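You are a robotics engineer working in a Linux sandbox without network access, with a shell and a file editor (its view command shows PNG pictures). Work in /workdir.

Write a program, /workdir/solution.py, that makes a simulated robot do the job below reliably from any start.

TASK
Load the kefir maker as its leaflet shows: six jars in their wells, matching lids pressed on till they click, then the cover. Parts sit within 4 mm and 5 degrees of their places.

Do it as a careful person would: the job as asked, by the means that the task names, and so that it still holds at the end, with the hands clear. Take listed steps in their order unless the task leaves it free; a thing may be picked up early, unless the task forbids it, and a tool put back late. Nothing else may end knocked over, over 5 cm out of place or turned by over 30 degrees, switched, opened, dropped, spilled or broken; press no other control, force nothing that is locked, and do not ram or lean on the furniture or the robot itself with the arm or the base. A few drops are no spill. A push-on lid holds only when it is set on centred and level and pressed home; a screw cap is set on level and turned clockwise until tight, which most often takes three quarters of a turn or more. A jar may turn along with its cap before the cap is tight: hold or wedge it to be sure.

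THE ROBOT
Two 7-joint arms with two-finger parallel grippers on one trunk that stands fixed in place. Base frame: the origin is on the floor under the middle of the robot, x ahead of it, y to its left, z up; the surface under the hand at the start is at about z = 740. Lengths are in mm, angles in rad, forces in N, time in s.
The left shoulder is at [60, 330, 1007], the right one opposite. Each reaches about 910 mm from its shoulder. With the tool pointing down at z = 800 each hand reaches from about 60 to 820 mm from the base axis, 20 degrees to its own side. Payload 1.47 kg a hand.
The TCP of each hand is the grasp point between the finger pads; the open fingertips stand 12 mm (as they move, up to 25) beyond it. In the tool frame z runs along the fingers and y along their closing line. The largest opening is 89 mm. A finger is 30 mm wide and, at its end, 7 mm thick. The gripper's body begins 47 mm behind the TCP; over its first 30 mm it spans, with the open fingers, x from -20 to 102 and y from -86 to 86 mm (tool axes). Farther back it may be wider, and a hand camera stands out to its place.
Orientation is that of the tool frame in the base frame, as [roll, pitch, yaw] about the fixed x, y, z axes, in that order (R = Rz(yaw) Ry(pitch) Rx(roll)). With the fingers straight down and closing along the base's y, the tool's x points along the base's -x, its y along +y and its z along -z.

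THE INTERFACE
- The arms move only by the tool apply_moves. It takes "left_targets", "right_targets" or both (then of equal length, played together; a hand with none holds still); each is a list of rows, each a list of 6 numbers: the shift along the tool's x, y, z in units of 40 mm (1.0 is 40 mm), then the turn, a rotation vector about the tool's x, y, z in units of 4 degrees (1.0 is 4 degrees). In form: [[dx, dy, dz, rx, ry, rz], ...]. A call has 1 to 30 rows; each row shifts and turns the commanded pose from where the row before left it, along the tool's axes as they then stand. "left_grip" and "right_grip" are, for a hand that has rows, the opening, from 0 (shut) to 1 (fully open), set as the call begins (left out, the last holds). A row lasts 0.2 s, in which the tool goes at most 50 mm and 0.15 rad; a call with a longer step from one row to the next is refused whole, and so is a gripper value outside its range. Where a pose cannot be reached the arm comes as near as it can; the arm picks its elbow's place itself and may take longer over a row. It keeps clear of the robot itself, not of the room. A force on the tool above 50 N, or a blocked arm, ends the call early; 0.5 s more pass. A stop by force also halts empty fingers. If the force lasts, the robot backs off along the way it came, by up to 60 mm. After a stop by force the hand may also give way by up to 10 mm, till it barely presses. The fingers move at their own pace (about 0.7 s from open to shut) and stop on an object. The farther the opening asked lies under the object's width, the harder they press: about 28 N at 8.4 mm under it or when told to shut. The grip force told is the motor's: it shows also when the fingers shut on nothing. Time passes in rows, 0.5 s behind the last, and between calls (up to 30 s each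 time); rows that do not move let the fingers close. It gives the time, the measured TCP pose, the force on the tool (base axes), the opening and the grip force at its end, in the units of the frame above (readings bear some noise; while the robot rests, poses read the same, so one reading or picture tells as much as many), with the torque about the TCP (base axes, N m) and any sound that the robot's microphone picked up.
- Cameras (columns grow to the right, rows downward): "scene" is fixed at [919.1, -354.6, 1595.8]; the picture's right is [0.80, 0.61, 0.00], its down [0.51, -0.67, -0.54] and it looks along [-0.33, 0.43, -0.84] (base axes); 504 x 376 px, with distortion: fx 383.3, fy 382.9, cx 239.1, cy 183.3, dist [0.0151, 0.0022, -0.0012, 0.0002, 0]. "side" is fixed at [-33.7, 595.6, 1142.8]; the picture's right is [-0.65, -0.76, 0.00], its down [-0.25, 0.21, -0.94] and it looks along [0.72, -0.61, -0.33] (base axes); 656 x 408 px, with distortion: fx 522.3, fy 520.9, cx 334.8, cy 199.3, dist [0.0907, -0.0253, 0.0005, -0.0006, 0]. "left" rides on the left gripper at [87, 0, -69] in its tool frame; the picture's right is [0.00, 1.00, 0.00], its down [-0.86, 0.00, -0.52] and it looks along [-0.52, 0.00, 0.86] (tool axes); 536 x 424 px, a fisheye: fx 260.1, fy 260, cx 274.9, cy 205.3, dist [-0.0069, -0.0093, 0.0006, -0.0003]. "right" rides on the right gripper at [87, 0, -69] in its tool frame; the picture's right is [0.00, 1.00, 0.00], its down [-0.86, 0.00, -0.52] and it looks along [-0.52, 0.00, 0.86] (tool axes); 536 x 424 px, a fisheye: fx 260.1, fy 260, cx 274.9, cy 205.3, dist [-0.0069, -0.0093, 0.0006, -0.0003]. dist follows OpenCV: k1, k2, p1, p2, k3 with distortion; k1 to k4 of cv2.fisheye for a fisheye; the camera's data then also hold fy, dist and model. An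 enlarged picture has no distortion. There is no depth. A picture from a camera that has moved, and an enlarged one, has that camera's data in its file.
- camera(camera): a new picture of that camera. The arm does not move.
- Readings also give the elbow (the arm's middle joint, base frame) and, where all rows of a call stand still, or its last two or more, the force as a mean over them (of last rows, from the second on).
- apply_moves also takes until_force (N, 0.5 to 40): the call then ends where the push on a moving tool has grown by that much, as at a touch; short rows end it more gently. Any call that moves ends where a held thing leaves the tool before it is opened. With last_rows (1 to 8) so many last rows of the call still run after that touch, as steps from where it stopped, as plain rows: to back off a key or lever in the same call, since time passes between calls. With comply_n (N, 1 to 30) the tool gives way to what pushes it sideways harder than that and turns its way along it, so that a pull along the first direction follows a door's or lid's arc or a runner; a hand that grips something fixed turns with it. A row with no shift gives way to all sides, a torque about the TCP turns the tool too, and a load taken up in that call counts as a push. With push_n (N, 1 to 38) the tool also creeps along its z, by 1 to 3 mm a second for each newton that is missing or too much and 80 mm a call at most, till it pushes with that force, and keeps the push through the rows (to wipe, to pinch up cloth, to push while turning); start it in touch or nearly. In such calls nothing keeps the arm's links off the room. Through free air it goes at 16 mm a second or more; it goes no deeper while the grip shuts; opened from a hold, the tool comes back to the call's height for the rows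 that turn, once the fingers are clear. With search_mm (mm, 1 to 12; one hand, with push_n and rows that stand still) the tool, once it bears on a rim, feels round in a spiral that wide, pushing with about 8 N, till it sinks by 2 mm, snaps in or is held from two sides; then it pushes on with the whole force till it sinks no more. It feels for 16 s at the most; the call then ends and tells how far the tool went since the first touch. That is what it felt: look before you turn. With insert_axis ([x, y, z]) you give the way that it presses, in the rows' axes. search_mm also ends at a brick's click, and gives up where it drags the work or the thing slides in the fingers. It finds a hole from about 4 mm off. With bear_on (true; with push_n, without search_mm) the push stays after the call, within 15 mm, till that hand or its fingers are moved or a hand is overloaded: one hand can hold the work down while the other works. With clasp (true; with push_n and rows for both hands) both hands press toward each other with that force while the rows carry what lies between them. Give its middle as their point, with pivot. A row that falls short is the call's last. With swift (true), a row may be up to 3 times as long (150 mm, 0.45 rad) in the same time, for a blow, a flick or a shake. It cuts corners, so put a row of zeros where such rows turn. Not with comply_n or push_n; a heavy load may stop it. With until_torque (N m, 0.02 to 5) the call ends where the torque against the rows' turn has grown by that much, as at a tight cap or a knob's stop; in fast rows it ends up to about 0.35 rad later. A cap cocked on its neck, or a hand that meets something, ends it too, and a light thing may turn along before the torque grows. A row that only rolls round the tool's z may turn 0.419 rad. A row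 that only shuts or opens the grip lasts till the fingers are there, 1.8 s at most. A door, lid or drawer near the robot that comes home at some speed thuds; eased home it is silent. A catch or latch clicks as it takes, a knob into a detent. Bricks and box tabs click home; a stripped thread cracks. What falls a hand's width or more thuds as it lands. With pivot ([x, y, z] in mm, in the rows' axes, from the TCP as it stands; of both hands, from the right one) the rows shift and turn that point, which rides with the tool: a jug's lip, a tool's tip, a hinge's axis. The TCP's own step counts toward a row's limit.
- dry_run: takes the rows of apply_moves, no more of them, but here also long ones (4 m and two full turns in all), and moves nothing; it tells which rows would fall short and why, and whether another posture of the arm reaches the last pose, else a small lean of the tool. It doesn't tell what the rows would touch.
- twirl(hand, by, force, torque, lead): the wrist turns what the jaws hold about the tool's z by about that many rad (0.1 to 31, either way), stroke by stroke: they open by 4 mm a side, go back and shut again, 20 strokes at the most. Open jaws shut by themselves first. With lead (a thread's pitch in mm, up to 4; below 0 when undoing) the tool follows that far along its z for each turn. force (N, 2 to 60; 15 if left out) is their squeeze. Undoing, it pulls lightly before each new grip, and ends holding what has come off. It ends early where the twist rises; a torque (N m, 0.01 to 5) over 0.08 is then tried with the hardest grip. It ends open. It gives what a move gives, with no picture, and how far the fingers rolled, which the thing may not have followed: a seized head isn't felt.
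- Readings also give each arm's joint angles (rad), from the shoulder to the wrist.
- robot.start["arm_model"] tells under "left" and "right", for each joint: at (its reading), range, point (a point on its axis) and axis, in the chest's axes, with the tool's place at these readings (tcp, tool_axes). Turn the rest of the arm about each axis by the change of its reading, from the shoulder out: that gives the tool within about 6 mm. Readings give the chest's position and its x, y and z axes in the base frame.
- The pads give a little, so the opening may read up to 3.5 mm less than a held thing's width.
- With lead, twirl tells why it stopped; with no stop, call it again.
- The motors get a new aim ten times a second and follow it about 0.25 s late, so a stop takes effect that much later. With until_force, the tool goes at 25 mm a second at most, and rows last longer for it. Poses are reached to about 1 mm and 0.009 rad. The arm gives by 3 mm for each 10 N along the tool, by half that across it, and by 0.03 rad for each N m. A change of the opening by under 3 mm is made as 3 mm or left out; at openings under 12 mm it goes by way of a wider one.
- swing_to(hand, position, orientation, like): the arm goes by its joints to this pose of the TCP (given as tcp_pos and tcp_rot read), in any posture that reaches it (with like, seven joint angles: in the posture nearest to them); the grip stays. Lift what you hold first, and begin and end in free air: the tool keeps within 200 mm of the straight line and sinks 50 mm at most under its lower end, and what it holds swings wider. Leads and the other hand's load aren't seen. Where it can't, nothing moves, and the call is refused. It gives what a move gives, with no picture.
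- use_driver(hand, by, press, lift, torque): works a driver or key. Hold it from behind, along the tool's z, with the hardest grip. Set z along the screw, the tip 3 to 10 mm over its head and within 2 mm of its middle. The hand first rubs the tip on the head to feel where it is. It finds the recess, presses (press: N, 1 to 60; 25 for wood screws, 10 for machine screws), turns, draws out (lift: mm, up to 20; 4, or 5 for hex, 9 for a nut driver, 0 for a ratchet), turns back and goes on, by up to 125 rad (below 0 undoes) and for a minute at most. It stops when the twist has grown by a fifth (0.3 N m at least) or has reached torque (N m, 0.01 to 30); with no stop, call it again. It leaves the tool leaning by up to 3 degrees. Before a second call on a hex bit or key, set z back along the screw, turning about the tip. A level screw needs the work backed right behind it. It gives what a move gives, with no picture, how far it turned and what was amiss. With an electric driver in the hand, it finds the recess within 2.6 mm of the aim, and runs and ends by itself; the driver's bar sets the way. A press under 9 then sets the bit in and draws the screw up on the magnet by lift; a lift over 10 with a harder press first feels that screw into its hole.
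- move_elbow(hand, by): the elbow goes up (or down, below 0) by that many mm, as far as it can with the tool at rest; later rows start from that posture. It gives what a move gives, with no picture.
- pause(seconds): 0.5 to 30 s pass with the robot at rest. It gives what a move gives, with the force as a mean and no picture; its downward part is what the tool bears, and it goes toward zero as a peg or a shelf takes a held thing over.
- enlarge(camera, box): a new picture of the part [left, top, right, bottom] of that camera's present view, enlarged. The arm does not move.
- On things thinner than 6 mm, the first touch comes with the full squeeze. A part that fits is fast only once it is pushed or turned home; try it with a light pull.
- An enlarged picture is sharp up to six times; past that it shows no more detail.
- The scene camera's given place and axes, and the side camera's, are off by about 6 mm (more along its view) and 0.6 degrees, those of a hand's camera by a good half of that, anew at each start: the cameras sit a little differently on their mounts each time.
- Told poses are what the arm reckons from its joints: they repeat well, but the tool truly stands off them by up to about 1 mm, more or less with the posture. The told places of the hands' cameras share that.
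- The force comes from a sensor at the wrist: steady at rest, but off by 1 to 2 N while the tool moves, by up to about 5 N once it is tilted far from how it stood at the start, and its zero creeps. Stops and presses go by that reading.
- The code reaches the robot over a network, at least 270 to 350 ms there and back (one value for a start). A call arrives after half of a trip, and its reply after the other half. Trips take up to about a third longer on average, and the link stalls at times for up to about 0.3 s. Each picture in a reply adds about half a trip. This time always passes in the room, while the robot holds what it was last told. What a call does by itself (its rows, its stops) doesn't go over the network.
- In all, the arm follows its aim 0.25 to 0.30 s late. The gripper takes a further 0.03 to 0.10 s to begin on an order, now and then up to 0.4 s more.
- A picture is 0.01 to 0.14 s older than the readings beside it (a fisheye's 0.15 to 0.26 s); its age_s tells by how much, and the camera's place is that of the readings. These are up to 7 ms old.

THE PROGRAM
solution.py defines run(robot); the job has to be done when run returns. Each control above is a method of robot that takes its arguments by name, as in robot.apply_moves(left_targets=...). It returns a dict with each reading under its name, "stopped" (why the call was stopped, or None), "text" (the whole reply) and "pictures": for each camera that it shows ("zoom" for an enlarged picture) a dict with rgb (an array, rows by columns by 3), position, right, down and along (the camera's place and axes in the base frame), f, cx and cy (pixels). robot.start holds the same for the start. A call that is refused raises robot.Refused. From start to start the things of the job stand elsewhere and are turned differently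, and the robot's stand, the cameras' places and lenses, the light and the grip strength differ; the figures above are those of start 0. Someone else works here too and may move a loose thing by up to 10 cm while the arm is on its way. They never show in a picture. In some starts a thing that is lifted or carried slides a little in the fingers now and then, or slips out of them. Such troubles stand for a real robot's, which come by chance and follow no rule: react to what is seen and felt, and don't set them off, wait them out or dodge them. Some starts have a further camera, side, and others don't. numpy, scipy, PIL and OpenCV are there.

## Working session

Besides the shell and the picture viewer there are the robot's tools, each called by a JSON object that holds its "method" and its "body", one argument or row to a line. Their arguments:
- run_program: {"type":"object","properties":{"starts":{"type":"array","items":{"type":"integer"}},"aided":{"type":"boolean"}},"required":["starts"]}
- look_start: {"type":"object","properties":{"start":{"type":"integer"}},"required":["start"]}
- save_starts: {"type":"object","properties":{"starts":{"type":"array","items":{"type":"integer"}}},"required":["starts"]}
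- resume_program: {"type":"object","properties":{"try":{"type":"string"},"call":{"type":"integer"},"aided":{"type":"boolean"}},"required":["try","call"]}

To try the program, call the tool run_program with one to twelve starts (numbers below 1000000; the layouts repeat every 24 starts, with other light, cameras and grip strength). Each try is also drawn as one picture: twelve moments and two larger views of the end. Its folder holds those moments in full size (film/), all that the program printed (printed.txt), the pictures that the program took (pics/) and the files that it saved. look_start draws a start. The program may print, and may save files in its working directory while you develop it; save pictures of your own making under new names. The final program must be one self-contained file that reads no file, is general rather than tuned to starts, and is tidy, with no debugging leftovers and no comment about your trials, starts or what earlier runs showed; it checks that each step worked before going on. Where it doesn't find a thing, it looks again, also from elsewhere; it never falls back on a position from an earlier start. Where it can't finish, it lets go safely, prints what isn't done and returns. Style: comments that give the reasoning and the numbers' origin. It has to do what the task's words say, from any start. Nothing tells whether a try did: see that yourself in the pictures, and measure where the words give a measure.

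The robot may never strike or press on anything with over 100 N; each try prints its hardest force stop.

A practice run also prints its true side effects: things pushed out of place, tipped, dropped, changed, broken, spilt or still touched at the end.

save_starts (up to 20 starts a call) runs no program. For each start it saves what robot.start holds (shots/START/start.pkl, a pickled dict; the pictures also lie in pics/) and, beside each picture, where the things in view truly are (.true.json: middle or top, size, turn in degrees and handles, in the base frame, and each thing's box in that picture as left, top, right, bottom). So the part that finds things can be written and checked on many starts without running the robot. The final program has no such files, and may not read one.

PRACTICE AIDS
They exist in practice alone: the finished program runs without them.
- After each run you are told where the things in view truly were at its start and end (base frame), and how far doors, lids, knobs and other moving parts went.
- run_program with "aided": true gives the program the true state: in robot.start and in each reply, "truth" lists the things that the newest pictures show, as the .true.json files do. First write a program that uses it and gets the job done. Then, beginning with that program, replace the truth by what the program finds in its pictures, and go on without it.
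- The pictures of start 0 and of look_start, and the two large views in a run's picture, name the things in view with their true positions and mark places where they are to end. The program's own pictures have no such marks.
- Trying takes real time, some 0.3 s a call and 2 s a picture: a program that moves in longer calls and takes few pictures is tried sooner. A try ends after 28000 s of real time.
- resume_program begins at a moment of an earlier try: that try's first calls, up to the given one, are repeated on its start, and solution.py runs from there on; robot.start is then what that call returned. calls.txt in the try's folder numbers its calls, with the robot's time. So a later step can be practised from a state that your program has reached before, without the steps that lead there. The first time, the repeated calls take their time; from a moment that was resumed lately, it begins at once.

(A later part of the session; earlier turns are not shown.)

```bash
cd /workdir; cat src/a_base.py src/b_view.py
```

```text
"""Load the kefir maker as its leaflet shows.

Seen from the maker's labelled side, the leaflet puts the cherry (pink) jars in the left pair of wells, the plain
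(white) ones in the middle and the apricot (yellow) ones on the right, in that order; then each jar gets the lid of
its colour, then the cover goes on.

Everything is found with the two hand cameras. Each part is looked at again just before it is gripped, and it is
measured in the fingers, together with the maker, just before it is set down, so errors of the arm cancel.
Lengths are in mm, forces in N and angles in rad.
"""
from collections import Counter
from copy import copy
from dataclasses import dataclass
from itertools import product

import cv2
import numpy as np
from scipy.spatial.transform import Rotation

TABLE = 740.0                       # height of the table top, from the task's description
HANDS = ("left", "right")
COLOURS = ("pink", "white", "yellow")   # the leaflet's order of the jars, which is also left to right

# The maker, measured on the part. Its frame: origin on the table under its middle, x along it, label toward -y.
BODY_HALF = np.array([122.0, 86.0])     # the white body
DECK_HALF = np.array([113.2, 77.15])    # the green deck
BODY_CORNER, DECK_CORNER = 25.0, 18.5
LEDGE_Z, DECK_Z = 47.0, 55.0            # the cover sits on the ledge, round the deck
WELL_PITCH, WELL_RADIUS = 72.0, 27.0
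WELL_FLOOR_Z = 18.0
WELLS = [(colour, np.array([(i - 1) * WELL_PITCH, side * WELL_PITCH / 2]))
         for i, colour in enumerate(COLOURS) for side in (1, -1)]

# The cover, measured on the part. Its frame: origin in the middle of its open underside, x along it.
COVER_HALF = np.array([118.3, 82.3])
COVER_CORNER = 20.0
COVER_ROOF_Z = 58.0


@dataclass(frozen=True)
class Kind:
    """What a kind of part measures, and how it is handled. Heights count from its foot."""
    name: str
    width: float        # where it is gripped
    height: float
    top_radius: float   # the disc by which it is known in a picture: the kefir, the lid's top, the knob's head
    top_z: float
    grip_z: float       # the spot on its axis by which it is taken if it has fallen
    tip_z: float        # height of the fingers' lowest corner
    seat_z: float       # height of its foot over the table once it is in place
    entry: float        # how far over its seat it first meets what takes it
    approach: float     # opening to reach for it: 10 mm or more to spare on each side
    release: float      # opening to let it go: little, for the neighbours are near


# A seated jar stands 37 mm deep, so the fingers end 7 mm over the deck. A lid is gripped 3 mm clear of the table,
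# the cover's knob 5 mm clear of the roof. A lid sinks 12 mm over the jar's neck, the cover 8 mm over the deck.
JAR = Kind("jar", width=52.0, height=71.0, top_radius=21.35, top_z=68.4, grip_z=40.0, tip_z=44.0,
           seat_z=WELL_FLOOR_Z, entry=37.0, approach=76.0, release=62.0)
LID = Kind("lid", width=54.0, height=15.0, top_radius=26.67, top_z=14.7, grip_z=7.5, tip_z=3.0,
           seat_z=WELL_FLOOR_Z + 59.0, entry=12.0, approach=74.0, release=63.0)
COVER = Kind("cover", width=28.0, height=84.0, top_radius=13.5, top_z=82.0, grip_z=76.0, tip_z=63.0,
             seat_z=LEDGE_Z, entry=8.0, approach=54.0, release=50.0)

UP = np.array([0.0, 0.0, 1.0])


class Trouble(Exception):
    """A step did not go as planned; the job looks again and tries anew."""


# ---------------------------------------------------------------------------------------------------- geometry

def rotation(vector):
    return Rotation.from_rotvec(vector).as_matrix()


def turn(yaw):
    return rotation(UP * yaw)


def heading(yaw):
    return np.array([np.cos(yaw), np.sin(yaw), 0.0])


def wrap(angle, period=2 * np.pi):
    return (angle + period / 2) % period - period / 2


def unit(vectors):
    return vectors / (np.linalg.norm(vectors, axis=-1, keepdims=True) + 1e-12)


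def apart(a, b):
    """Distance between two places, seen from above."""
    return float(np.linalg.norm(np.asarray(a)[:2] - np.asarray(b)[:2]))


def ramp(values, low, high):
    return np.clip((values - low) / (high - low), 0.0, 1.0)


def box_distance(xy, half, corner):
    """Signed distance of points from a rectangle with round corners."""
    over = np.abs(xy) - (half - corner)
    return np.linalg.norm(np.maximum(over, 0), axis=-1) + np.minimum(over.max(axis=-1), 0) - corner


class Frame:
    """A rigid placement: where a body's origin lies and how its axes stand."""

    def __init__(self, pos, axes=None):
        self.pos = np.array(pos, float)
        self.axes = np.eye(3) if axes is None else axes

    @property
    def yaw(self):
        return float(np.arctan2(self.axes[1, 0], self.axes[0, 0]))

    @property
    def lean(self):
        return float(np.arccos(np.clip(self.axes[2, 2], -1, 1)))

    def outer(self, points):
        return np.asarray(points) @ self.axes.T + self.pos

    def inner(self, points):
        return (np.asarray(points) - self.pos) @ self.axes

    def __matmul__(self, other):
        return Frame(self.outer(other.pos), self.axes @ other.axes)

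    def inverse(self):
        return Frame(-self.pos @ self.axes, self.axes.T)

    def nudged(self, step):
        """Shifted by step[:3] and turned about its own origin by step[3:], both in the outer axes."""
        return Frame(self.pos + step[:3], rotation(step[3:]) @ self.axes)


def maker_distance(maker, points):
    """How far points lie outside of the maker."""
    local = maker.inner(points)
    return np.maximum(box_distance(local[..., :2], BODY_HALF, BODY_CORNER), local[..., 2] - DECK_Z)


class Part:
    """A jar, a lid or the cover, and where its foot was last seen."""

    def __init__(self, kind, colour, frame):
        self.kind, self.colour, self.frame = kind, colour, frame

    @property
    def top(self):
        return self.frame.outer(UP * self.kind.top_z)

    @property
    def grip(self):
        return self.frame.outer(UP * self.kind.grip_z)

    def shifted(self, by):
        return Part(self.kind, self.colour, Frame(self.frame.pos + by, self.frame.axes))

    def skin(self):
        """Points round its foot and its top."""
        ring = np.array([heading(a) for a in np.arange(16) * np.pi / 8]) * self.kind.width / 2
        return self.frame.outer(np.vstack([ring, ring + UP * self.kind.height]))

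    def distance(self, points):
        """How far points lie outside of it."""
        local = self.frame.inner(points)
        beyond = np.abs(local[..., 2] - self.kind.height / 2) - self.kind.height / 2
        gap = np.maximum(np.hypot(local[..., 0], local[..., 1]) - self.kind.width / 2, beyond)
        if self.kind is COVER:
            gap = np.minimum(gap, np.maximum(box_distance(local[..., :2], COVER_HALF, COVER_CORNER),
                                             local[..., 2] - COVER_ROOF_Z))
        return gap

    def __str__(self):
        return "cover" if self.kind is COVER else f"{self.colour} {self.kind.name}"



# ----------------------------------------------------------------------------------------------------- gripper

MAX_OPENING = 89.0
PRESS_OPENING = 16.0    # both fingertips then fit on a lid
PAD_HALF_WIDTH = 15.0


def tip_length(opening):
    """How far the fingertips stand beyond the TCP: they swing on 55 mm links, from 12 mm (open) to 25 mm."""
    return np.sqrt(55.0 ** 2 - ((opening - 20.0) / 2) ** 2) - 30.1


def finger_points(opening, side, sections):
    """Points on a finger's skin in the tool frame; a section is a distance from its tip and its thickness there."""
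    return np.array([(x, side * (opening / 2 + y), tip_length(opening) - back) for back, thick in sections
                     for y in (0, thick) for x in np.linspace(-PAD_HALF_WIDTH, PAD_HALF_WIDTH, 5)])


# From the robot's description and its pictures: the pad with its backing, then the links that flare outward.
PAD = [(0, 7), (5, 7), (10, 13), (20, 13), (32, 13), (45, 18)]
LINKS = [(45, 18), (53, 27), (61, 36), (77, 47), (95, 42)]
PALM = np.array([(x, y, -47.0) for x in (-22, 0, 22) for y in (-52, -26, 0, 26, 52)])
CAMERA_CASE = np.array([(x, y, z) for x in (72, 87, 102) for y in (-15, 0, 15) for z in (-47.0, -85.0)])
WRIST = np.array([(r * np.cos(a), 55 * np.sin(a), z) for z, r in ((-80, 38), (-125, 60), (-170, 60), (-230, 55))
                  for a in np.arange(12) * np.pi / 6])


def gripper_points(opening):
    return np.vstack([finger_points(opening, side, PAD + LINKS) for side in (-1, 1)] + [PALM, CAMERA_CASE, WRIST])


# ---------------------------------------------------------------------------------------------------- pictures

def camera_frame(picture):
    axes = np.column_stack([picture["right"], picture["down"], picture["along"]])
    return Frame(picture["position"], Rotation.from_matrix(axes).as_matrix())


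def sample(image, pixels):
    """The image's values at an array of (column, row) places."""
    places = np.asarray(pixels, np.float32).reshape(-1, pixels.shape[-2], 2)
    values = cv2.remap(image, places, None, cv2.INTER_LINEAR, borderMode=cv2.BORDER_CONSTANT)
    return values.reshape(pixels.shape[:-1] + image.shape[2:])


def likeness(shade, colour):
    """How much log colours are like a part's, from 0 to 1. Only their ratios count, which shadows leave alone.

    Measured (log R/G, log G/B): pink 0.27, -0.09 (jar) and 0.63, -0.27 (lid); yellow 0.08, 0.45 (jar) and 0.15, 0.9
    (lid); green -0.8, 0.26; the table 0.24, 0.33. A camera's cast shifts them all by up to 0.08.
    """
    warm, gold = shade[..., 0] - shade[..., 1], shade[..., 1] - shade[..., 2]
    if colour == "pink":
        return ramp(warm - gold, 0.07, 0.2) * ramp(warm, 0.0, 0.1)
    if colour == "yellow":
        return ramp(gold - 1.4 * warm, 0.08, 0.22) * ramp(gold, 0.14, 0.24) * ramp(warm, -0.2, -0.1)
    if colour == "white":
        return ramp(-np.abs(warm), -0.22, -0.12) * ramp(-gold, -0.3, -0.18) * ramp(gold - warm, -0.18, -0.08)
    if colour == "green":
        return ramp(-warm, 0.15, 0.45)
    return np.ones_like(warm)


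class View:
    """A hand camera's picture. Its pose is the tool's reading with the camera's mount, so that whatever is found
    in it lies in the same frame in which the tool is steered."""

    def __init__(self, picture, tool, mount, opening):
        self.lens, self.tool, self.mount = picture, tool, mount
        self.rgb = cv2.GaussianBlur(picture["rgb"].astype(np.float32), (0, 0), 0.7)
        self.shade = np.log(self.rgb + 5.0)
        self.clear = self.clear_of_gripper(opening)

    @property
    def camera(self):
        return self.tool @ self.mount

    def pixel(self, points):
        """The fisheye's picture of points given in the camera's axes; the first pixel's middle is at 0.5."""
        lens = self.lens
        x, y, z = np.moveaxis(points, -1, 0)
        radius = np.hypot(x, y) + 1e-9
        angle = np.arctan2(radius, z)
        scale = angle * np.polyval([*lens["dist"][::-1], 1.0], angle ** 2) / radius
        return np.stack([lens["cx"] + lens["f"] * x * scale, lens["cy"] + lens["fy"] * y * scale], -1) - 0.5

    def project(self, points):
        return self.pixel(self.camera.inner(points))

    def clear_of_gripper(self, opening):
        """1 where the picture shows the room: within the lens's circle (1.03 rad) and off the gripper."""
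        clear = np.zeros(self.rgb.shape[:2], np.uint8)
        cv2.circle(clear, (round(self.lens["cx"]), round(self.lens["cy"])), round(1.02 * self.lens["f"]), 1, -1)
        fingers = [self.pixel(self.mount.inner(finger_points(opening, side, sections)))
                   for side in (-1, 1) for sections in (PAD, LINKS[:-1])]
        palm = [(24.0, y, -47.0) for y in range(-90, 91, 10)] + [(0.0, y, -120.0) for y in (90, 0, -90)]
        for shape in [*(cv2.convexHull(f.astype(np.int32)) for f in fingers), self.pixel(self.mount.inner(palm))]:
            cv2.fillPoly(clear, [shape.astype(np.int32)], 0)
        return cv2.erode(clear, np.ones((5, 5), np.uint8), borderValue=0).astype(np.float32)

    def without(self, parts):
        """The same view, blind where these parts stand in the way."""
        view = copy(self)
        view.clear = self.clear.copy()
        for part in parts:
            hull = cv2.convexHull(self.project(part.skin()).astype(np.int32))
            cv2.fillPoly(view.clear, [hull], 0)
            cv2.polylines(view.clear, [hull], True, 0, 7)
        return view

    def plan(self, points):
        """The log colours at a grid of points, and where the picture shows them."""
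        pixels = self.project(points)
        return sample(self.shade, pixels), sample(self.clear, pixels)


def grid(centre, half, pitch, z):
    """A level grid of points round a place; its rows run along x and its columns along y."""
    x, y = (centre[i] + pitch * np.arange(-int(half[i] / pitch), int(half[i] / pitch) + 1) for i in (0, 1))
    return np.stack([*np.meshgrid(x, y, indexing="ij"), np.full((len(x), len(y)), z)], -1)


def colour_step(a, b):
    """How unlike two log colours are: in brightness, and twice over in hue, which shadows can't feign."""
    step = a - b
    light = step @ np.full(3, 1 / 3, np.float32)
    hue = step - light[..., None]
    return np.sqrt(light ** 2 + 4.0 * np.einsum("...i,...i", hue, hue))


def disc_scores(view, points, radius, colours):
    """For each point of a level grid, how well the view shows a disc of each colour there, and how much of it is seen.

    A part's top is smooth inside, has a sharp edge all round and is of the part's colour throughout.
    """
    pitch = points[1, 0, 0] - points[0, 0, 0]
    shade, clear = view.plan(points)
    rows, columns = clear.shape
    gap = max(pitch, 1.3 * (view.camera.pos[2] - points[0, 0, 2]) / view.lens["f"])     # an edge's blur, in mm

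    def at(image, offset):
        shift = np.float32([[1, 0, -offset[1] / pitch], [0, 1, -offset[0] / pitch]])
        return cv2.warpAffine(image, shift, (columns, rows))

    edge, seen = np.zeros((2, rows, columns), np.float32)
    angles = np.arange(20) * np.pi / 10
    for way in map(heading, angles):
        core, inside, outside = (at(shade, way * (radius + k * gap)) for k in (-3, -1, 1))
        shown = at(clear, way * radius)
        edge += shown * ramp(colour_step(inside, outside) - colour_step(core, inside), 0.02, 0.2)
        seen += shown
    edge /= np.maximum(seen, 1.0)
    disc = (np.linalg.norm(grid((0, 0), (radius, radius), pitch, 0.0), axis=-1) < radius - gap).astype(np.float32)
    area = cv2.filter2D(clear, -1, disc) + 1.0
    fills = [cv2.filter2D(likeness(shade, colour) * clear, -1, disc) / area for colour in colours]
    return edge * ramp(np.array(fills), 0.25, 0.8), ramp(seen / len(angles), 0.35, 0.8)


def top_scores(views, points, radius, colours):
    """The views' mean score for discs. From one view a jar's top could pass for a lid farther off, but only the
    true height agrees in all of them."""
    total, weight = 0.0, 0.0
    for view in views:
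        scores, seen = disc_scores(view, points, radius, colours)
        total, weight = total + scores * seen, weight + seen
    return total / np.maximum(weight, min(len(views), 2.0) * 0.75)


def best(scores):
    return np.unravel_index(np.argmax(scores), scores.shape)


# ---------------------------------------------------------------------------------------------------- outlines

class Outline:
    """The upper edge of an upright wall, in a body's frame. Where the wall faces the camera and is of the same
    colour as the top, its foot makes the edge in the picture."""

    def __init__(self, xy, outward, top, foot):
        self.xy, self.outward = xy, outward
        self.along = np.column_stack([-outward[:, 1], outward[:, 0], np.zeros(len(xy))])    # inside on its left
        self.top, self.foot = np.broadcast_to(top, len(xy)), np.broadcast_to(foot, len(xy))

    @classmethod
    def ring(cls, radius, top, foot=None, centre=(0.0, 0.0), hole=False, count=48):
        outward = np.array([heading(a)[:2] for a in np.arange(count) * 2 * np.pi / count])
        return cls(centre + radius * outward, -outward if hole else outward, top, top if foot is None else foot)

    @classmethod
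    def box(cls, half, corner, top, foot, pitch=5.0):
        inner = half - corner
        xy, outward = [], []
        for axis in (0, 1):
            for along in np.linspace(-inner[axis], inner[axis], int(2 * inner[axis] / pitch)):
                for side in (-1, 1):
                    xy.append(np.roll([along, side * half[1 - axis]], axis))
                    outward.append(np.roll([0.0, side], axis))
        for way in (heading(a)[:2] for a in (np.arange(16) + 0.5) * np.pi / 8):
            xy.append(np.sign(way) * inner + corner * way)
            outward.append(way)
        return cls(np.array(xy), np.array(outward), top, foot)

    def __add__(self, other):
        return Outline(*(np.concatenate([getattr(self, name), getattr(other, name)])
                         for name in ("xy", "outward", "top", "foot")))

    def seen_from(self, eye):
        facing = np.sum((eye[:2] - self.xy) * self.outward, axis=1) > 0
        return np.column_stack([self.xy, np.where(facing, self.foot, self.top)])


def find_edges(view, pixels, normals, reach, tinted):
    """How many pixels along its normal the edge lies from each place, and how far that can be trusted (0 to 1).

    The edge of a tinted (green) thing is where red rises outward; that of a top is any step in colour.
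    """
    offsets = np.arange(-np.ceil(reach.max()) - 1.5, np.ceil(reach.max()) + 1.6, 0.5)
    lines = pixels[:, None] + offsets[:, None] * normals[:, None]
    beside = normals[:, None, ::-1] * [1, -1]
    rgb = np.mean([sample(view.rgb, lines + k * beside) for k in (-1, 0, 1)], axis=0)
    near = np.abs(offsets) <= reach[:, None] + 1.0
    level = np.sum(rgb * near[..., None], axis=1, keepdims=True) / near.sum(axis=1)[:, None, None] + 5.0
    before, after = rgb[:, :-2] / level, rgb[:, 2:] / level
    steps = (after - before)[..., 0] if tinted else colour_step(after, before)
    peaks = (steps[:, 1:-1] >= steps[:, :-2]) & (steps[:, 1:-1] > steps[:, 2:]) & near[:, 2:-2]
    worth = np.sqrt(np.maximum(steps[:, 1:-1], 0)) * np.exp(-0.7 * (offsets[2:-2] / reach[:, None]) ** 2) * peaks
    pick, each = np.argmax(worth, axis=1), np.arange(len(pixels))
    low, peak, high = (steps[each, pick + k] for k in (0, 1, 2))
    found = offsets[2 + pick] + 0.25 * (low - high) / np.minimum(low - 2 * peak + high, -1e-6)
    return found, ramp(peak, 0.02, 0.08) * peaks[each, pick]


class Fit:
    """Lays an outline on the edges that pictures show.

    place(view, step) gives the body's frame in the camera's axes, for a step in the free parameters; spread is how
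    far each is expected to stray. The search narrows through the reaches (mm). One more parameter takes up the
    outward shift that blur gives to all edges alike. Results: step, and share, the part of the outline in view
    that lies on an edge.
    """

    def __init__(self, views, outline, tinted, place, spread, reaches):
        spread = np.append(spread, 0.3)
        step = np.zeros(len(spread))
        self.share, self.count = 0.0, 0
        for reach in reaches:
            marks = [self.mark(view, outline, tinted, place(view, step[:-1]), reach) for view in views]
            marks = [(view, *mark) for view, mark in zip(views, marks) if mark]
            if not marks:
                break

            def misses(step):
                return np.concatenate([np.sum((view.pixel(place(view, step[:-1]).outer(points)) - edges) * normals, 1)
                                       for view, points, edges, normals, _, _ in marks]) + step[-1]

            trust, widths = (np.concatenate([mark[k] for mark in marks]) for k in (4, 5))
            miss = misses(step)
            slopes = np.column_stack([(misses(step + 0.01 * row) - miss) / 0.01 for row in np.diag(spread)])
            change = np.zeros(len(spread))
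            for tolerance in (1.0, 0.5, 0.25, 0.2, 0.2):
                weight = trust / (1 + ((miss + slopes @ change) / np.maximum(tolerance * widths, 0.35)) ** 2)
                change = -np.linalg.solve(slopes.T * weight @ slopes + np.eye(len(spread)),
                                          slopes.T * weight @ miss + step / spread)
            step = step + change * spread
            self.count = len(trust)
            self.share = float(np.mean(trust * (np.abs(miss + slopes @ change) < 1.0)))
            self.rms = float(np.sqrt(np.sum(weight * (miss + slopes @ change) ** 2) / (weight.sum() + 1e-9)))
            self.marks = marks
        self.step, self.bias = step[:-1], step[-1]

    @staticmethod
    def mark(view, outline, tinted, body, reach):
        points = outline.seen_from(body.inverse().pos)
        pixels = view.pixel(body.outer(points))
        shown = sample(view.clear, pixels) > 0.99
        if shown.sum() < 8:
            return None
        points, pixels = points[shown], pixels[shown]
        along = unit(view.pixel(body.outer(points + outline.along[shown])) - pixels)
        normals = along[:, ::-1] * [-1, 1]
        widths = np.maximum(reach * view.lens["f"] / np.linalg.norm(body.outer(points), axis=1), 1.5)
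        found, trust = find_edges(view, pixels, normals, widths, tinted)
        return points, pixels + found[:, None] * normals, normals, trust, widths


def fit_frame(views, outline, tinted, frame, freedom, reaches):
    """Fit a body's frame. Each row of freedom is one way it may stray (a shift and a turn), and by how much."""
    freedom = np.asarray(freedom, float)
    fit = Fit(views, outline, tinted, lambda view, step: view.camera.inverse() @ frame.nudged(step @ freedom),
              np.ones(len(freedom)), reaches)
    return frame.nudged(fit.step @ freedom), fit
```

```bash
cd /workdir; cat src/b2_find.py src/b3_stray.py
```

```text
# ----------------------------------------------------------------------------------------------- finding things

WORK_MIDDLE, WORK_HALF = np.array([600.0, 0.0, TABLE]), (420.0, 520.0)     # all that the hands can reach
FOUND = 0.55        # a top that is there scores 0.6 to 1; one that a taller or lower thing feigns, up to 0.5

# The green ends at the deck's rounded upper edge, or at the foot of its wall where that is in view.
DECK_EDGE = Outline.box(DECK_HALF, DECK_CORNER, 53.0, 47.6)
WELL_EDGES = [Outline.ring(WELL_RADIUS + 0.5, 54.3, 47.5, xy, hole=True, count=24) for _, xy in WELLS]
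EDGES = {JAR: Outline.ring(JAR.top_radius, JAR.top_z),
         LID: Outline.ring(LID.top_radius, LID.top_z) + Outline.ring(LID.top_radius + 0.2, LID.top_z, 0.3),
         COVER: Outline.box(COVER_HALF, COVER_CORNER, COVER_ROOF_Z - 3.0, 0.0)}


def freedom(shift=0.0, rise=0.0, yaw=0.0, pitch=(0.0, 0.0, 0.0)):
    """The ways that a body may stray in a fit: along the table, up, about the upright and about a level axis."""
    return np.vstack([np.diag([shift, shift, rise, 0.0, 0.0, yaw])[[0, 1, 2, 5]], [0.0, 0.0, 0.0, *pitch]])


def spot_maker(views):
    """The maker roughly, from its green deck with the six holes. Which side is which remains open."""
    points = grid(WORK_MIDDLE, WORK_HALF, 4.0, TABLE + DECK_Z)
    plans = [view.plan(points) for view in views]
    green = sum(likeness(shade, "green") * clear for shade, clear in plans)
    green /= np.maximum(sum(clear for _, clear in plans), 1.0)
    yaws, scores = np.radians(np.arange(0, 180, 3)), []
    for yaw in yaws:
        xy = (grid((0, 0), (160, 160), 4.0, 0.0) @ turn(yaw))[..., :2]
        outside = box_distance(xy, DECK_HALF, DECK_CORNER)
        on = (outside < 0) & np.all([np.linalg.norm(xy - well, axis=-1) > WELL_RADIUS for _, well in WELLS], axis=0)
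        off = (outside < 16) & ~on
        pattern = (on / on.sum() - off / off.sum()).astype(np.float32)
        scores.append(cv2.filter2D(green, -1, pattern, borderType=cv2.BORDER_CONSTANT))
    which, row, column = best(np.array(scores))
    if scores[which][row, column] < 0.25:
        raise Trouble("the maker is not in sight")
    return Frame(points[row, column] - UP * DECK_Z, turn(yaws[which]))


def fit_maker(views, maker, in_the_way, reach):
    """The maker exactly, by the edges of its deck and its empty wells; None if they aren't where expected."""
    views = [view.without(in_the_way) for view in views]
    frame, fit = fit_frame(views, sum(WELL_EDGES, DECK_EDGE), True, Frame([*maker.pos[:2], TABLE], maker.axes),
                           freedom(shift=reach, rise=0.5, yaw=reach / 100), [reach, reach / 2, 2.5, 1.5])
    return frame if fit.share > 0.6 and fit.count > 25 else None


def fit_mount(views, maker):
    """Where the camera truly sits on the hand: the mount that lays the deck right in all the views at once.

    The robot's description puts the told mount off by some 3 mm and 0.005 rad.
    """
    told = views[0].mount

    def place(view, step):
        return (view.tool @ told.nudged(step[3:])).inverse() @ maker.nudged([*step[:2], 0.0, 0.0, 0.0, step[2]])

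    fit = Fit(views, sum(WELL_EDGES, DECK_EDGE), True, place, [10.0, 10.0, 0.1] + [3.0] * 3 + [0.005] * 3,
              [12.0, 8.0, 5.0, 3.0, 2.0, 1.5])
    if fit.share < 0.75:
        raise Trouble("the maker's pictures don't agree")
    return told.nudged(fit.step[3:])


def label_side(views, maker):
    """-1 or 1 for the side of the maker's y axis that bears the label, or 0 if the views don't tell.

    The label covers the middle 150 mm of a long side, from 12 to 40 mm up. It has under half the red of the white
    body beside it (-0.7 or less in the log); on the plain side the two differ by shading alone.
    """
    votes = 0
    along = np.arange(-96.0, 97.0, 2.0)
    for side in (-1, 1):
        band = maker.outer([[(x, side * BODY_HALF[1], z) for x in along] for z in (18, 22, 26, 30, 34)])
        for view in views:
            if side * unit(view.camera.pos - band.mean(axis=(0, 1))) @ maker.axes[:, 1] < 0.35:
                continue
            shade, clear = view.plan(band)
            middle, ends = (shade[..., 0][(clear > 0.99) & part] for part in (abs(along) < 70, abs(along) > 80))
            if middle.size > 200 and ends.size > 30:
                darker = np.median(ends) - np.median(middle)
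                votes += side if darker > 0.5 else -side if darker < 0.25 else 0
    return int(np.sign(votes))


def fit_part(views, part, ways, reaches):
    """A part's frame by the edge of its top, or the cover's by its outline. It turns about the middle of that."""
    edge, to_top = EDGES[part.kind], Frame(UP * part.kind.top_z)
    edge = Outline(edge.xy, edge.outward, edge.top - part.kind.top_z, edge.foot - part.kind.top_z)
    top, fit = fit_frame(views, edge, part.kind is COVER, part.frame @ to_top, ways, reaches)
    return Part(part.kind, part.colour, top @ to_top.inverse()), fit


def spot_top(views, part, reach, colour):
    """The part moved to where its top shows best, near where it was; and that score."""
    points = grid(part.top, (reach + 40.0,) * 2, 1.0, part.top[2])
    scores = top_scores(views, points, part.kind.top_radius, [colour])[0]
    scores *= np.linalg.norm(points - part.top, axis=-1) <= reach
    return part.shifted(points[best(scores)] - part.top), scores.max()


def measure(views, part, reach):
    """An upright part anew, if it is still within reach of where it was; else None.

    It goes by edges alone, for colours pale in the gripper's shadow.
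    """
    if part.kind is COVER:
        part, fit = fit_part(views, part, freedom(shift=reach, yaw=0.05), [reach, 5.0, 3.0, 1.5])
        return part if fit.share > 0.5 else None
    part, score = spot_top(views, part, reach, "any")
    return fit_part(views, part, freedom(shift=2.0), [1.5, 1.0, 0.7])[0] if score > 0.45 else None


def turn_cover(views, cover):
    """The cover, known by its knob so far, at the yaw at which its outline fits best; None if it fits at none."""
    fits = [fit_part(views, Part(COVER, cover.colour, Frame(cover.frame.pos, turn(yaw))),
                     freedom(shift=2.0, yaw=0.05), [8.0, 3.0]) for yaw in np.radians(np.arange(0, 180, 5))]
    return measure(views, max(fits, key=lambda entry: entry[1].share)[0], 6.0)


def find_parts(views, maker, wanted):
    """The parts that stand on the table. `wanted` counts them by kind and colour. The surest go first and keep
    the weaker from their place, where they would be the same thing taken for another height."""
    candidates = []
    for kind in {kind for kind, _ in wanted}:
        colours = [colour for other, colour in wanted if other is kind]
        points = grid(WORK_MIDDLE, WORK_HALF, 2.0, TABLE + kind.top_z)
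        beside = box_distance(maker.inner(points)[..., :2], BODY_HALF, BODY_CORNER) > 20.0
        for colour, scores in zip(colours, top_scores(views, points, kind.top_radius, colours) * beside):
            while scores.max() > FOUND:
                top = points[best(scores)]
                candidates.append((scores.max(), Part(kind, colour, Frame(top - UP * kind.top_z))))
                scores *= np.linalg.norm(points - top, axis=-1) > 40.0
    parts, missing = [], dict(wanted)
    for _, part in sorted(candidates, key=lambda entry: -entry[0]):
        if missing[part.kind, part.colour] and all(apart(part.top, other.top) > 45.0 for other in parts):
            part = turn_cover(views, part) if part.kind is COVER else part
            if part:
                parts.append(part)
                missing[part.kind, part.colour] -= 1
    return parts


def measure_held(view, part):
    """Where a held part is now, given where it was gripped; None if it is no longer well in the fingers.

    One picture tells little about depth. But a part that slides does so up or down, and hardly leans: so it is
    tried at several heights, and let stray little otherwise. (Along the closing line the camera's own error shows.)
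    """
    closing = view.tool.axes[:, 1]
    ways = [[*way, 0.0, 0.0, 0.0] for way in (closing, 0.3 * np.cross(closing, UP), 2.0 * UP)]
    ways += [[0.0, 0.0, 0.0, *axis] for axis in (0.012 * closing, 0.03 * UP)]
    reaches = [6.0, 3.0, 1.5] if part.kind is COVER else [2.0, 1.2, 0.8, 0.5]
    fits = [fit_part([view], part.shifted(UP * rise), ways, reaches) for rise in np.arange(-12.0, 9.1, 3.0)]
    held, fit = max(fits, key=lambda entry: entry[1].share - 0.01 * abs(entry[0].top[2] - part.top[2]))
    return held if fit.share > 0.4 else None


class Room:
    """Which places the views show to be empty: those with the bare table behind them."""

    def __init__(self, views):
        self.views = views
        self.bare = []
        points = grid(WORK_MIDDLE, (250.0, 300.0), 10.0, TABLE)
        for view in views:
            shade, clear = view.plan(points)
            hue, usual = -np.diff(view.shade), np.median(-np.diff(shade[clear > 0.99]), axis=0)
            bare = (np.linalg.norm(hue - usual, axis=-1) < 0.17) * view.clear
            self.bare.append(cv2.erode(bare, np.ones((7, 7), np.uint8)))

    def empty(self, points):
        return np.any([sample(bare, view.project(points)) > 0.5 for view, bare in zip(self.views, self.bare)], axis=0)


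# ------------------------------------------------------------------------------------------ finding fallen parts

class Silhouette:
    """The contour of an upright wall with a flat top and foot, for a body that may lie any way up.

    `taper` shrinks the top; `sides` are (radius, height) on a round wall.
    """

    def __init__(self, outline, taper=1.0, sides=(), tinted=False):
        self.outline, self.taper, self.tinted = outline, taper, tinted
        self.sides = np.array([(way * radius, z) for way in (-1, 1) for radius, z in sides]).reshape(-1, 2)

    def seen_from(self, eyes):
        """For each eye (in the body's frame): points on the contour, and the way outward across it."""
        edge, eyes = self.outline, eyes[:, None]
        above = eyes[..., 2] > (edge.top + edge.foot) / 2
        upper = above != (np.sum((eyes[..., :2] - edge.xy) * edge.outward, axis=-1) > 0)
        rim = np.dstack([edge.xy * np.where(upper, self.taper, 1.0)[..., None], np.where(upper, edge.top, edge.foot)])
        across = unit(np.cross(edge.along, eyes - rim)) * np.where(above, 1.0, -1.0)[..., None]
        side, radius, z = unit(np.cross(UP, eyes)), self.sides[:, :1], self.sides[:, 1:]
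        return np.hstack([rim, side * radius + UP * z]), np.hstack([across, side * np.sign(radius)])

    def scores(self, views, colour, feet, axes, gap):
        """How well the views show it in each of many poses: its colour within, an edge and another colour beyond."""
        total, count = 0.0, 0.0
        for view in views:
            camera = view.camera
            eyes = np.einsum("ni,nij->nj", camera.pos - feet, axes)
            points, outward = self.seen_from(eyes)
            to_camera = np.swapaxes(axes, 1, 2) @ camera.axes
            pixels = [view.pixel((points + way * gap * outward - eyes[:, None]) @ to_camera) for way in (-1, 1)]
            inside, outside = (sample(view.shade, places) for places in pixels)
            if self.tinted:
                worth = ramp((outside - inside)[..., 0], 0.03, 0.2)
            else:
                edge = ramp(colour_step(inside, outside), 0.05, 0.35)
                worth = likeness(inside, colour) * (0.6 * edge + 0.4 - 0.4 * likeness(outside, colour))
            shown = sample(view.clear, pixels[1])
            total, count = total + np.mean(worth * shown, axis=1), count + np.mean(shown, axis=1)
        return total / np.maximum(count, 2.0)


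# What shows of a jar is the kefir in it, narrower in the neck. The cover is first sought by its knob alone.
SILHOUETTES = {
    JAR: [Silhouette(Outline.ring(24.3, JAR.top_z, 3.0, count=16), JAR.top_radius / 24.3,
                     [(24.3, 7.0), (24.3, 12.0), (24.3, 30.0), (24.3, 48.0), (21.35, 60.0), (21.35, 65.0)])],
    LID: [Silhouette(Outline.ring(LID.width / 2, LID.top_z, 0.0, count=20), sides=[(27.0, 3.0), (27.0, 12.0)])],
    COVER: [Silhouette(Outline.ring(COVER.top_radius, COVER.top_z, 70.0, count=12)),
            Silhouette(Outline.box(COVER_HALF, COVER_CORNER, COVER_ROOF_Z - 3.0, 0.0, pitch=20.0), tinted=True)]}


def settle(views, kind, colour, shapes, grips, stages):
    """The best pose of a part that is near one of some places, and its score.

    Each guess climbs by random steps; the better ones go on to finer stages, given as (edge gap in mm, guesses).
    """
    random = np.random.default_rng(0)
    axes = Rotation.random(len(grips), random).as_matrix()
    if kind is COVER:       # it is too flat and wide to turn over
        axes = rotation(0.3 * random.normal(size=grips.shape) * [1, 1, 0]) @ rotation(np.outer(random.random(len(grips)), UP * np.pi))

    def rate(grips, axes, gap):
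        feet = grips - kind.grip_z * axes[:, :, 2]
        return np.mean([shape.scores(views, colour, feet, axes, gap) for shape in shapes], axis=0)

    for gap, count in stages:
        scores = rate(grips, axes, gap)
        keep = np.argsort(-scores)[:count]
        grips, axes, scores = grips[keep], axes[keep], scores[keep]
        for _ in range(25):
            size = gap * random.random((len(grips), 1))
            new_grips = grips + size * random.normal(size=grips.shape)
            new_axes = rotation(size * (0.02 if kind is COVER else 0.05) * random.normal(size=grips.shape)) @ axes
            new_scores = rate(new_grips, new_axes, gap)
            up = new_scores > scores
            grips[up], axes[up], scores[up] = new_grips[up], new_axes[up], new_scores[up]
    i = np.argmax(scores)
    return Part(kind, colour, Frame(grips[i] - kind.grip_z * axes[i, :, 2], axes[i])), scores[i]


def spot_stray(views, kind, colour, maker, known):
    """A part that lies anyhow and anywhere, roughly: among the places that have its colour from all sides."""
    points = np.vstack([grid(WORK_MIDDLE, WORK_HALF, 6.0, TABLE + z) for z in np.arange(8.0, 160.0, 8.0)])
    plans = [view.plan(points) for view in views]
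    seen = sum(clear for _, clear in plans)
    like = sum(likeness(shade, colour) * clear for shade, clear in plans) / np.maximum(seen, 2.0)
    points = points[like > 0.65]
    points = points[np.min([maker_distance(maker, points)] + [part.distance(points) for part in known], axis=0) > 3.0]
    if not len(points):
        return None, 0.0
    grips = np.random.default_rng(0).choice(points, 12000)
    return settle(views, kind, colour, SILHOUETTES[kind][:1], grips, [(5.0, 400), (3.0, 100), (2.0, 30)])


def measure_stray(views, part):
    """Its pose from near views."""
    grips = part.grip + 5.0 * np.random.default_rng(0).normal(size=(4000, 3))
    return settle(views, part.kind, part.colour, SILHOUETTES[part.kind], grips, [(4.0, 300), (2.5, 150), (1.5, 60), (1.2, 30)])
```

```bash
cd /workdir; cat src/c_arm.py
```

```text
# -------------------------------------------------------------------------------------------------------- arms

ROW_MM, ROW_RAD = 40.0, np.radians(4.0)     # the units of a row, from the interface
ROW_TURN = 0.14                             # a row may turn 0.15 rad


def tool_axes(yaw, tilt):
    """Fingers down with the camera on the side `yaw`, then swung toward that side by `tilt` (the camera rises)."""
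    x = heading(yaw)
    y = np.cross(-UP, x)
    return rotation(y * tilt) @ np.column_stack([x, y, -UP])


class Pose(Frame):
    """A pose of the tool. Its yaw is not wrapped, so a path between two poses turns the way the wrist can."""

    def __init__(self, pos, spin, tilt=0.0):
        super().__init__(pos, tool_axes(spin, tilt))
        self.spin, self.tilt = spin, tilt

    def shifted(self, by):
        return Pose(self.pos + by, self.spin, self.tilt)

    def at_height(self, z):
        return self.shifted(UP * (z - self.pos[2]))

    def toward(self, other, share):
        return Pose(self.pos + share * (other.pos - self.pos), self.spin + share * (other.spin - self.spin),
                    self.tilt + share * (other.tilt - self.tilt))


def holding(kind, foot, spin, tilt):
    """The tool pose that holds an upright part whose foot is at `foot`.

    The pads touch a round part along an upright line. That line runs through the pad's middle when the tool is
    upright, and ever nearer to its lowest corner as it tilts, where the pad covers most of it.
    """
    tip = tip_length(kind.width)
    cos, sin = np.cos(tilt), np.sin(tilt)
    ahead = tip * sin - PAD_HALF_WIDTH * cos * tilt / np.radians(50.0)
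    over = kind.tip_z + tip * cos + PAD_HALF_WIDTH * abs(sin)
    return Pose(foot - ahead * heading(spin) + over * UP, spin, tilt)


def pressing(spot, spin, tilt):
    """The tool pose whose fingertips, nearly shut, bear on a spot: flat if it is upright, else with their low edge."""
    corner = [-PAD_HALF_WIDTH * (tilt > 0.05), 0.0, tip_length(PRESS_OPENING)]
    return Pose(spot - tool_axes(spin, tilt) @ corner, spin, tilt)


class Link:
    """The robot, with its latest readings and what it heard."""

    def __init__(self, robot):
        self.robot = robot
        self.last = robot.start
        self.sounds = []

    def apply(self, **order):
        try:
            self.last = self.robot.apply_moves(**order)
        except self.robot.Refused as refusal:
            raise Trouble(f"a move was refused: {refusal}") from refusal
        if self.last.get("heard"):
            self.sounds.append(str(self.last["heard"]))
        return self.last["stopped"]


class Arm:
    """One arm with its gripper and camera."""

    def __init__(self, link, name):
        self.link, self.name = link, name
        self.side = 1 if name == "left" else -1
        start = link.robot.start
        joints = np.array(start["arm_model"][name]["point"])
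        self.shoulder = np.array(start["chest position"]) + joints[0]
        self.span = np.linalg.norm(joints[3] - joints[0]) + np.linalg.norm(joints[4] - joints[3])
        self.mount = self.tool.inverse() @ camera_frame(start["pictures"][name])
        self.calibrated = False
        self.aim = None
        self.take_aim_from_readings()

    def read(self, what):
        return self.link.last[f"{self.name}_{what}"]

    @property
    def tool(self):
        return Frame(self.read("tcp_pos"), Rotation.from_euler("xyz", self.read("tcp_rot")).as_matrix())

    def outward(self, pos):
        """The direction from the shoulder to a place; with the camera on that side the wrist is in mid-range."""
        return float(np.arctan2(pos[1] - self.shoulder[1], pos[0] - self.shoulder[0]))

    def pose_of(self, frame):
        """The Pose nearest to a frame; the last joint tells which way round the wrist is wound."""
        wound = self.outward(frame.pos) + self.side * self.read("joint angles")[6]
        y = frame.axes[:, 1]
        spin = wound + wrap(np.arctan2(y[0], -y[1]) - wound)
        return Pose(frame.pos, spin, float(np.arcsin(np.clip(frame.axes[2, 0], -1, 1))))

    def take_aim_from_readings(self):
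        self.aim = self.tool

    @property
    def pose(self):
        return self.pose_of(self.aim)

    def slack(self, pose):
        """How much the arm has left to stretch at a pose. The wrist lies 247 mm behind the TCP and 76 mm aside."""
        back = pose.pos - 247.0 * pose.axes[:, 2] - self.shoulder
        along = back @ pose.axes[:, 2]
        return self.span - np.hypot(along, np.sqrt(max(back @ back - along ** 2, 0.0)) - 76.0)

    def steps(self, poses, pace):
        """The frames that the rows pass on the way through the poses, easing in and out of each leg."""
        frames, here = [], self.pose
        for pose in poses:
            swing = np.hypot(pose.spin - here.spin, pose.tilt - here.tilt)
            need = max(np.linalg.norm(pose.pos - here.pos) / pace, swing / ROW_TURN)
            shares = [1.0] if need <= 1 else [0.35, 0.7] + [1.0] * max(0, int(np.ceil(need - 2.1))) + [0.7, 0.35]
            frames += [here.toward(pose, share) for share in np.cumsum(shares) / np.sum(shares)]
            here = pose
        return frames

    def rows(self, frames):
        rows = []
        for before, after in zip([self.aim] + frames, frames):
            step = before.inverse() @ after
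            rows.append([*map(float, step.pos / ROW_MM),
                         *map(float, Rotation.from_matrix(step.axes).as_rotvec() / ROW_RAD)])
        return rows

    def can_follow(self, poses):
        """Ask the robot whether the poses are in reach, one after the other."""
        frames, here = [], self.pose
        for pose in poses:
            count = 1 + int(abs(pose.spin - here.spin) / 0.8)
            frames += [here.toward(pose, (i + 1) / count) for i in range(count)]
            here = pose
        try:
            reply = self.link.robot.dry_run(**{f"{self.name}_targets": self.rows(frames)})
        except self.link.robot.Refused:
            return False
        return "fall short" not in reply["text"]

    def play(self, frames, opening=None, **options):
        """Send rows, 30 to a call; returns why they were stopped, or None."""
        if opening is not None:
            options[f"{self.name}_grip"] = float(opening / MAX_OPENING)
        for first in range(0, len(frames), 30):
            batch = frames[first:first + 30]
            stopped = self.link.apply(**{f"{self.name}_targets": self.rows(batch)}, **options)
            if stopped:
                self.aim = self.stop_on([self.aim] + batch)
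                return stopped
            self.aim = batch[-1]
        return None

    def stop_on(self, frames):
        """After a stop the commanded pose lies on the rows' line, as far along as the tool got."""
        tool = self.tool
        if all(np.allclose(frame.axes, frames[0].axes, atol=0.01) for frame in frames):
            line = unit(frames[-1].pos - frames[0].pos)
            spot = frames[0].pos + line * (line @ (tool.pos - frames[0].pos))
            if np.linalg.norm(spot - tool.pos) < 2.5:
                return Frame(spot, frames[-1].axes)
        return tool

    def move(self, *poses, pace=40.0, opening=None):
        """Go through free air; a last row at rest lets the arm settle before it is read."""
        for way in (poses, poses[-1:]):
            frames = self.steps(way, pace)
            stopped = self.play(frames + frames[-1:], opening)
            if stopped:
                raise Trouble(f"the {self.name} arm stopped: {stopped}")
            if np.linalg.norm(self.read("contact_force")) > 15.0:
                raise Trouble(f"the {self.name} arm met something")
            miss = np.linalg.norm(self.tool.pos - self.aim.pos)
            if miss < 3.0:
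                return
            self.take_aim_from_readings()
        raise Trouble(f"the {self.name} arm fell short by {miss:.0f} mm")

    def feel(self, pose, force, pace=4.0):
        """Go slowly to a pose, but stop at a touch of that force; returns whether it touched."""
        here = self.pose
        count = max(1, int(np.ceil(np.linalg.norm(pose.pos - here.pos) / pace)))
        stopped = self.play([here.toward(pose, (i + 1) / count) for i in range(count)], until_force=force)
        if stopped and "as much as was asked" not in stopped:
            raise Trouble(f"the {self.name} arm stopped: {stopped}")
        return bool(stopped)

    def search(self, force, width):
        """Bear down on what is under the held part and feel round in a spiral till the part sinks in."""
        down = [float(share) for share in -UP @ self.aim.axes]
        self.play([self.aim] * 3, push_n=force, search_mm=width, insert_axis=down)
        self.take_aim_from_readings()

    def wake(self):
        """After a stop: a row at rest, which takes up a stop that is still due and brings fresh readings."""
        self.play([self.aim])

    def grip(self, opening):
        """A row that only works the grip lasts till the fingers are there."""
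        self.play([self.aim], opening)

    def holds(self, kind):
        """The pads give, so the opening may read 3.5 mm under the part's width."""
        return -4.0 < self.read("opening") - kind.width < 2.0 and self.read("grasp_force") > 8.0

    def look(self):
        picture = self.link.robot.camera(camera=self.name)["pictures"][self.name]
        return View(picture, self.tool, self.mount, self.read("opening"))
```

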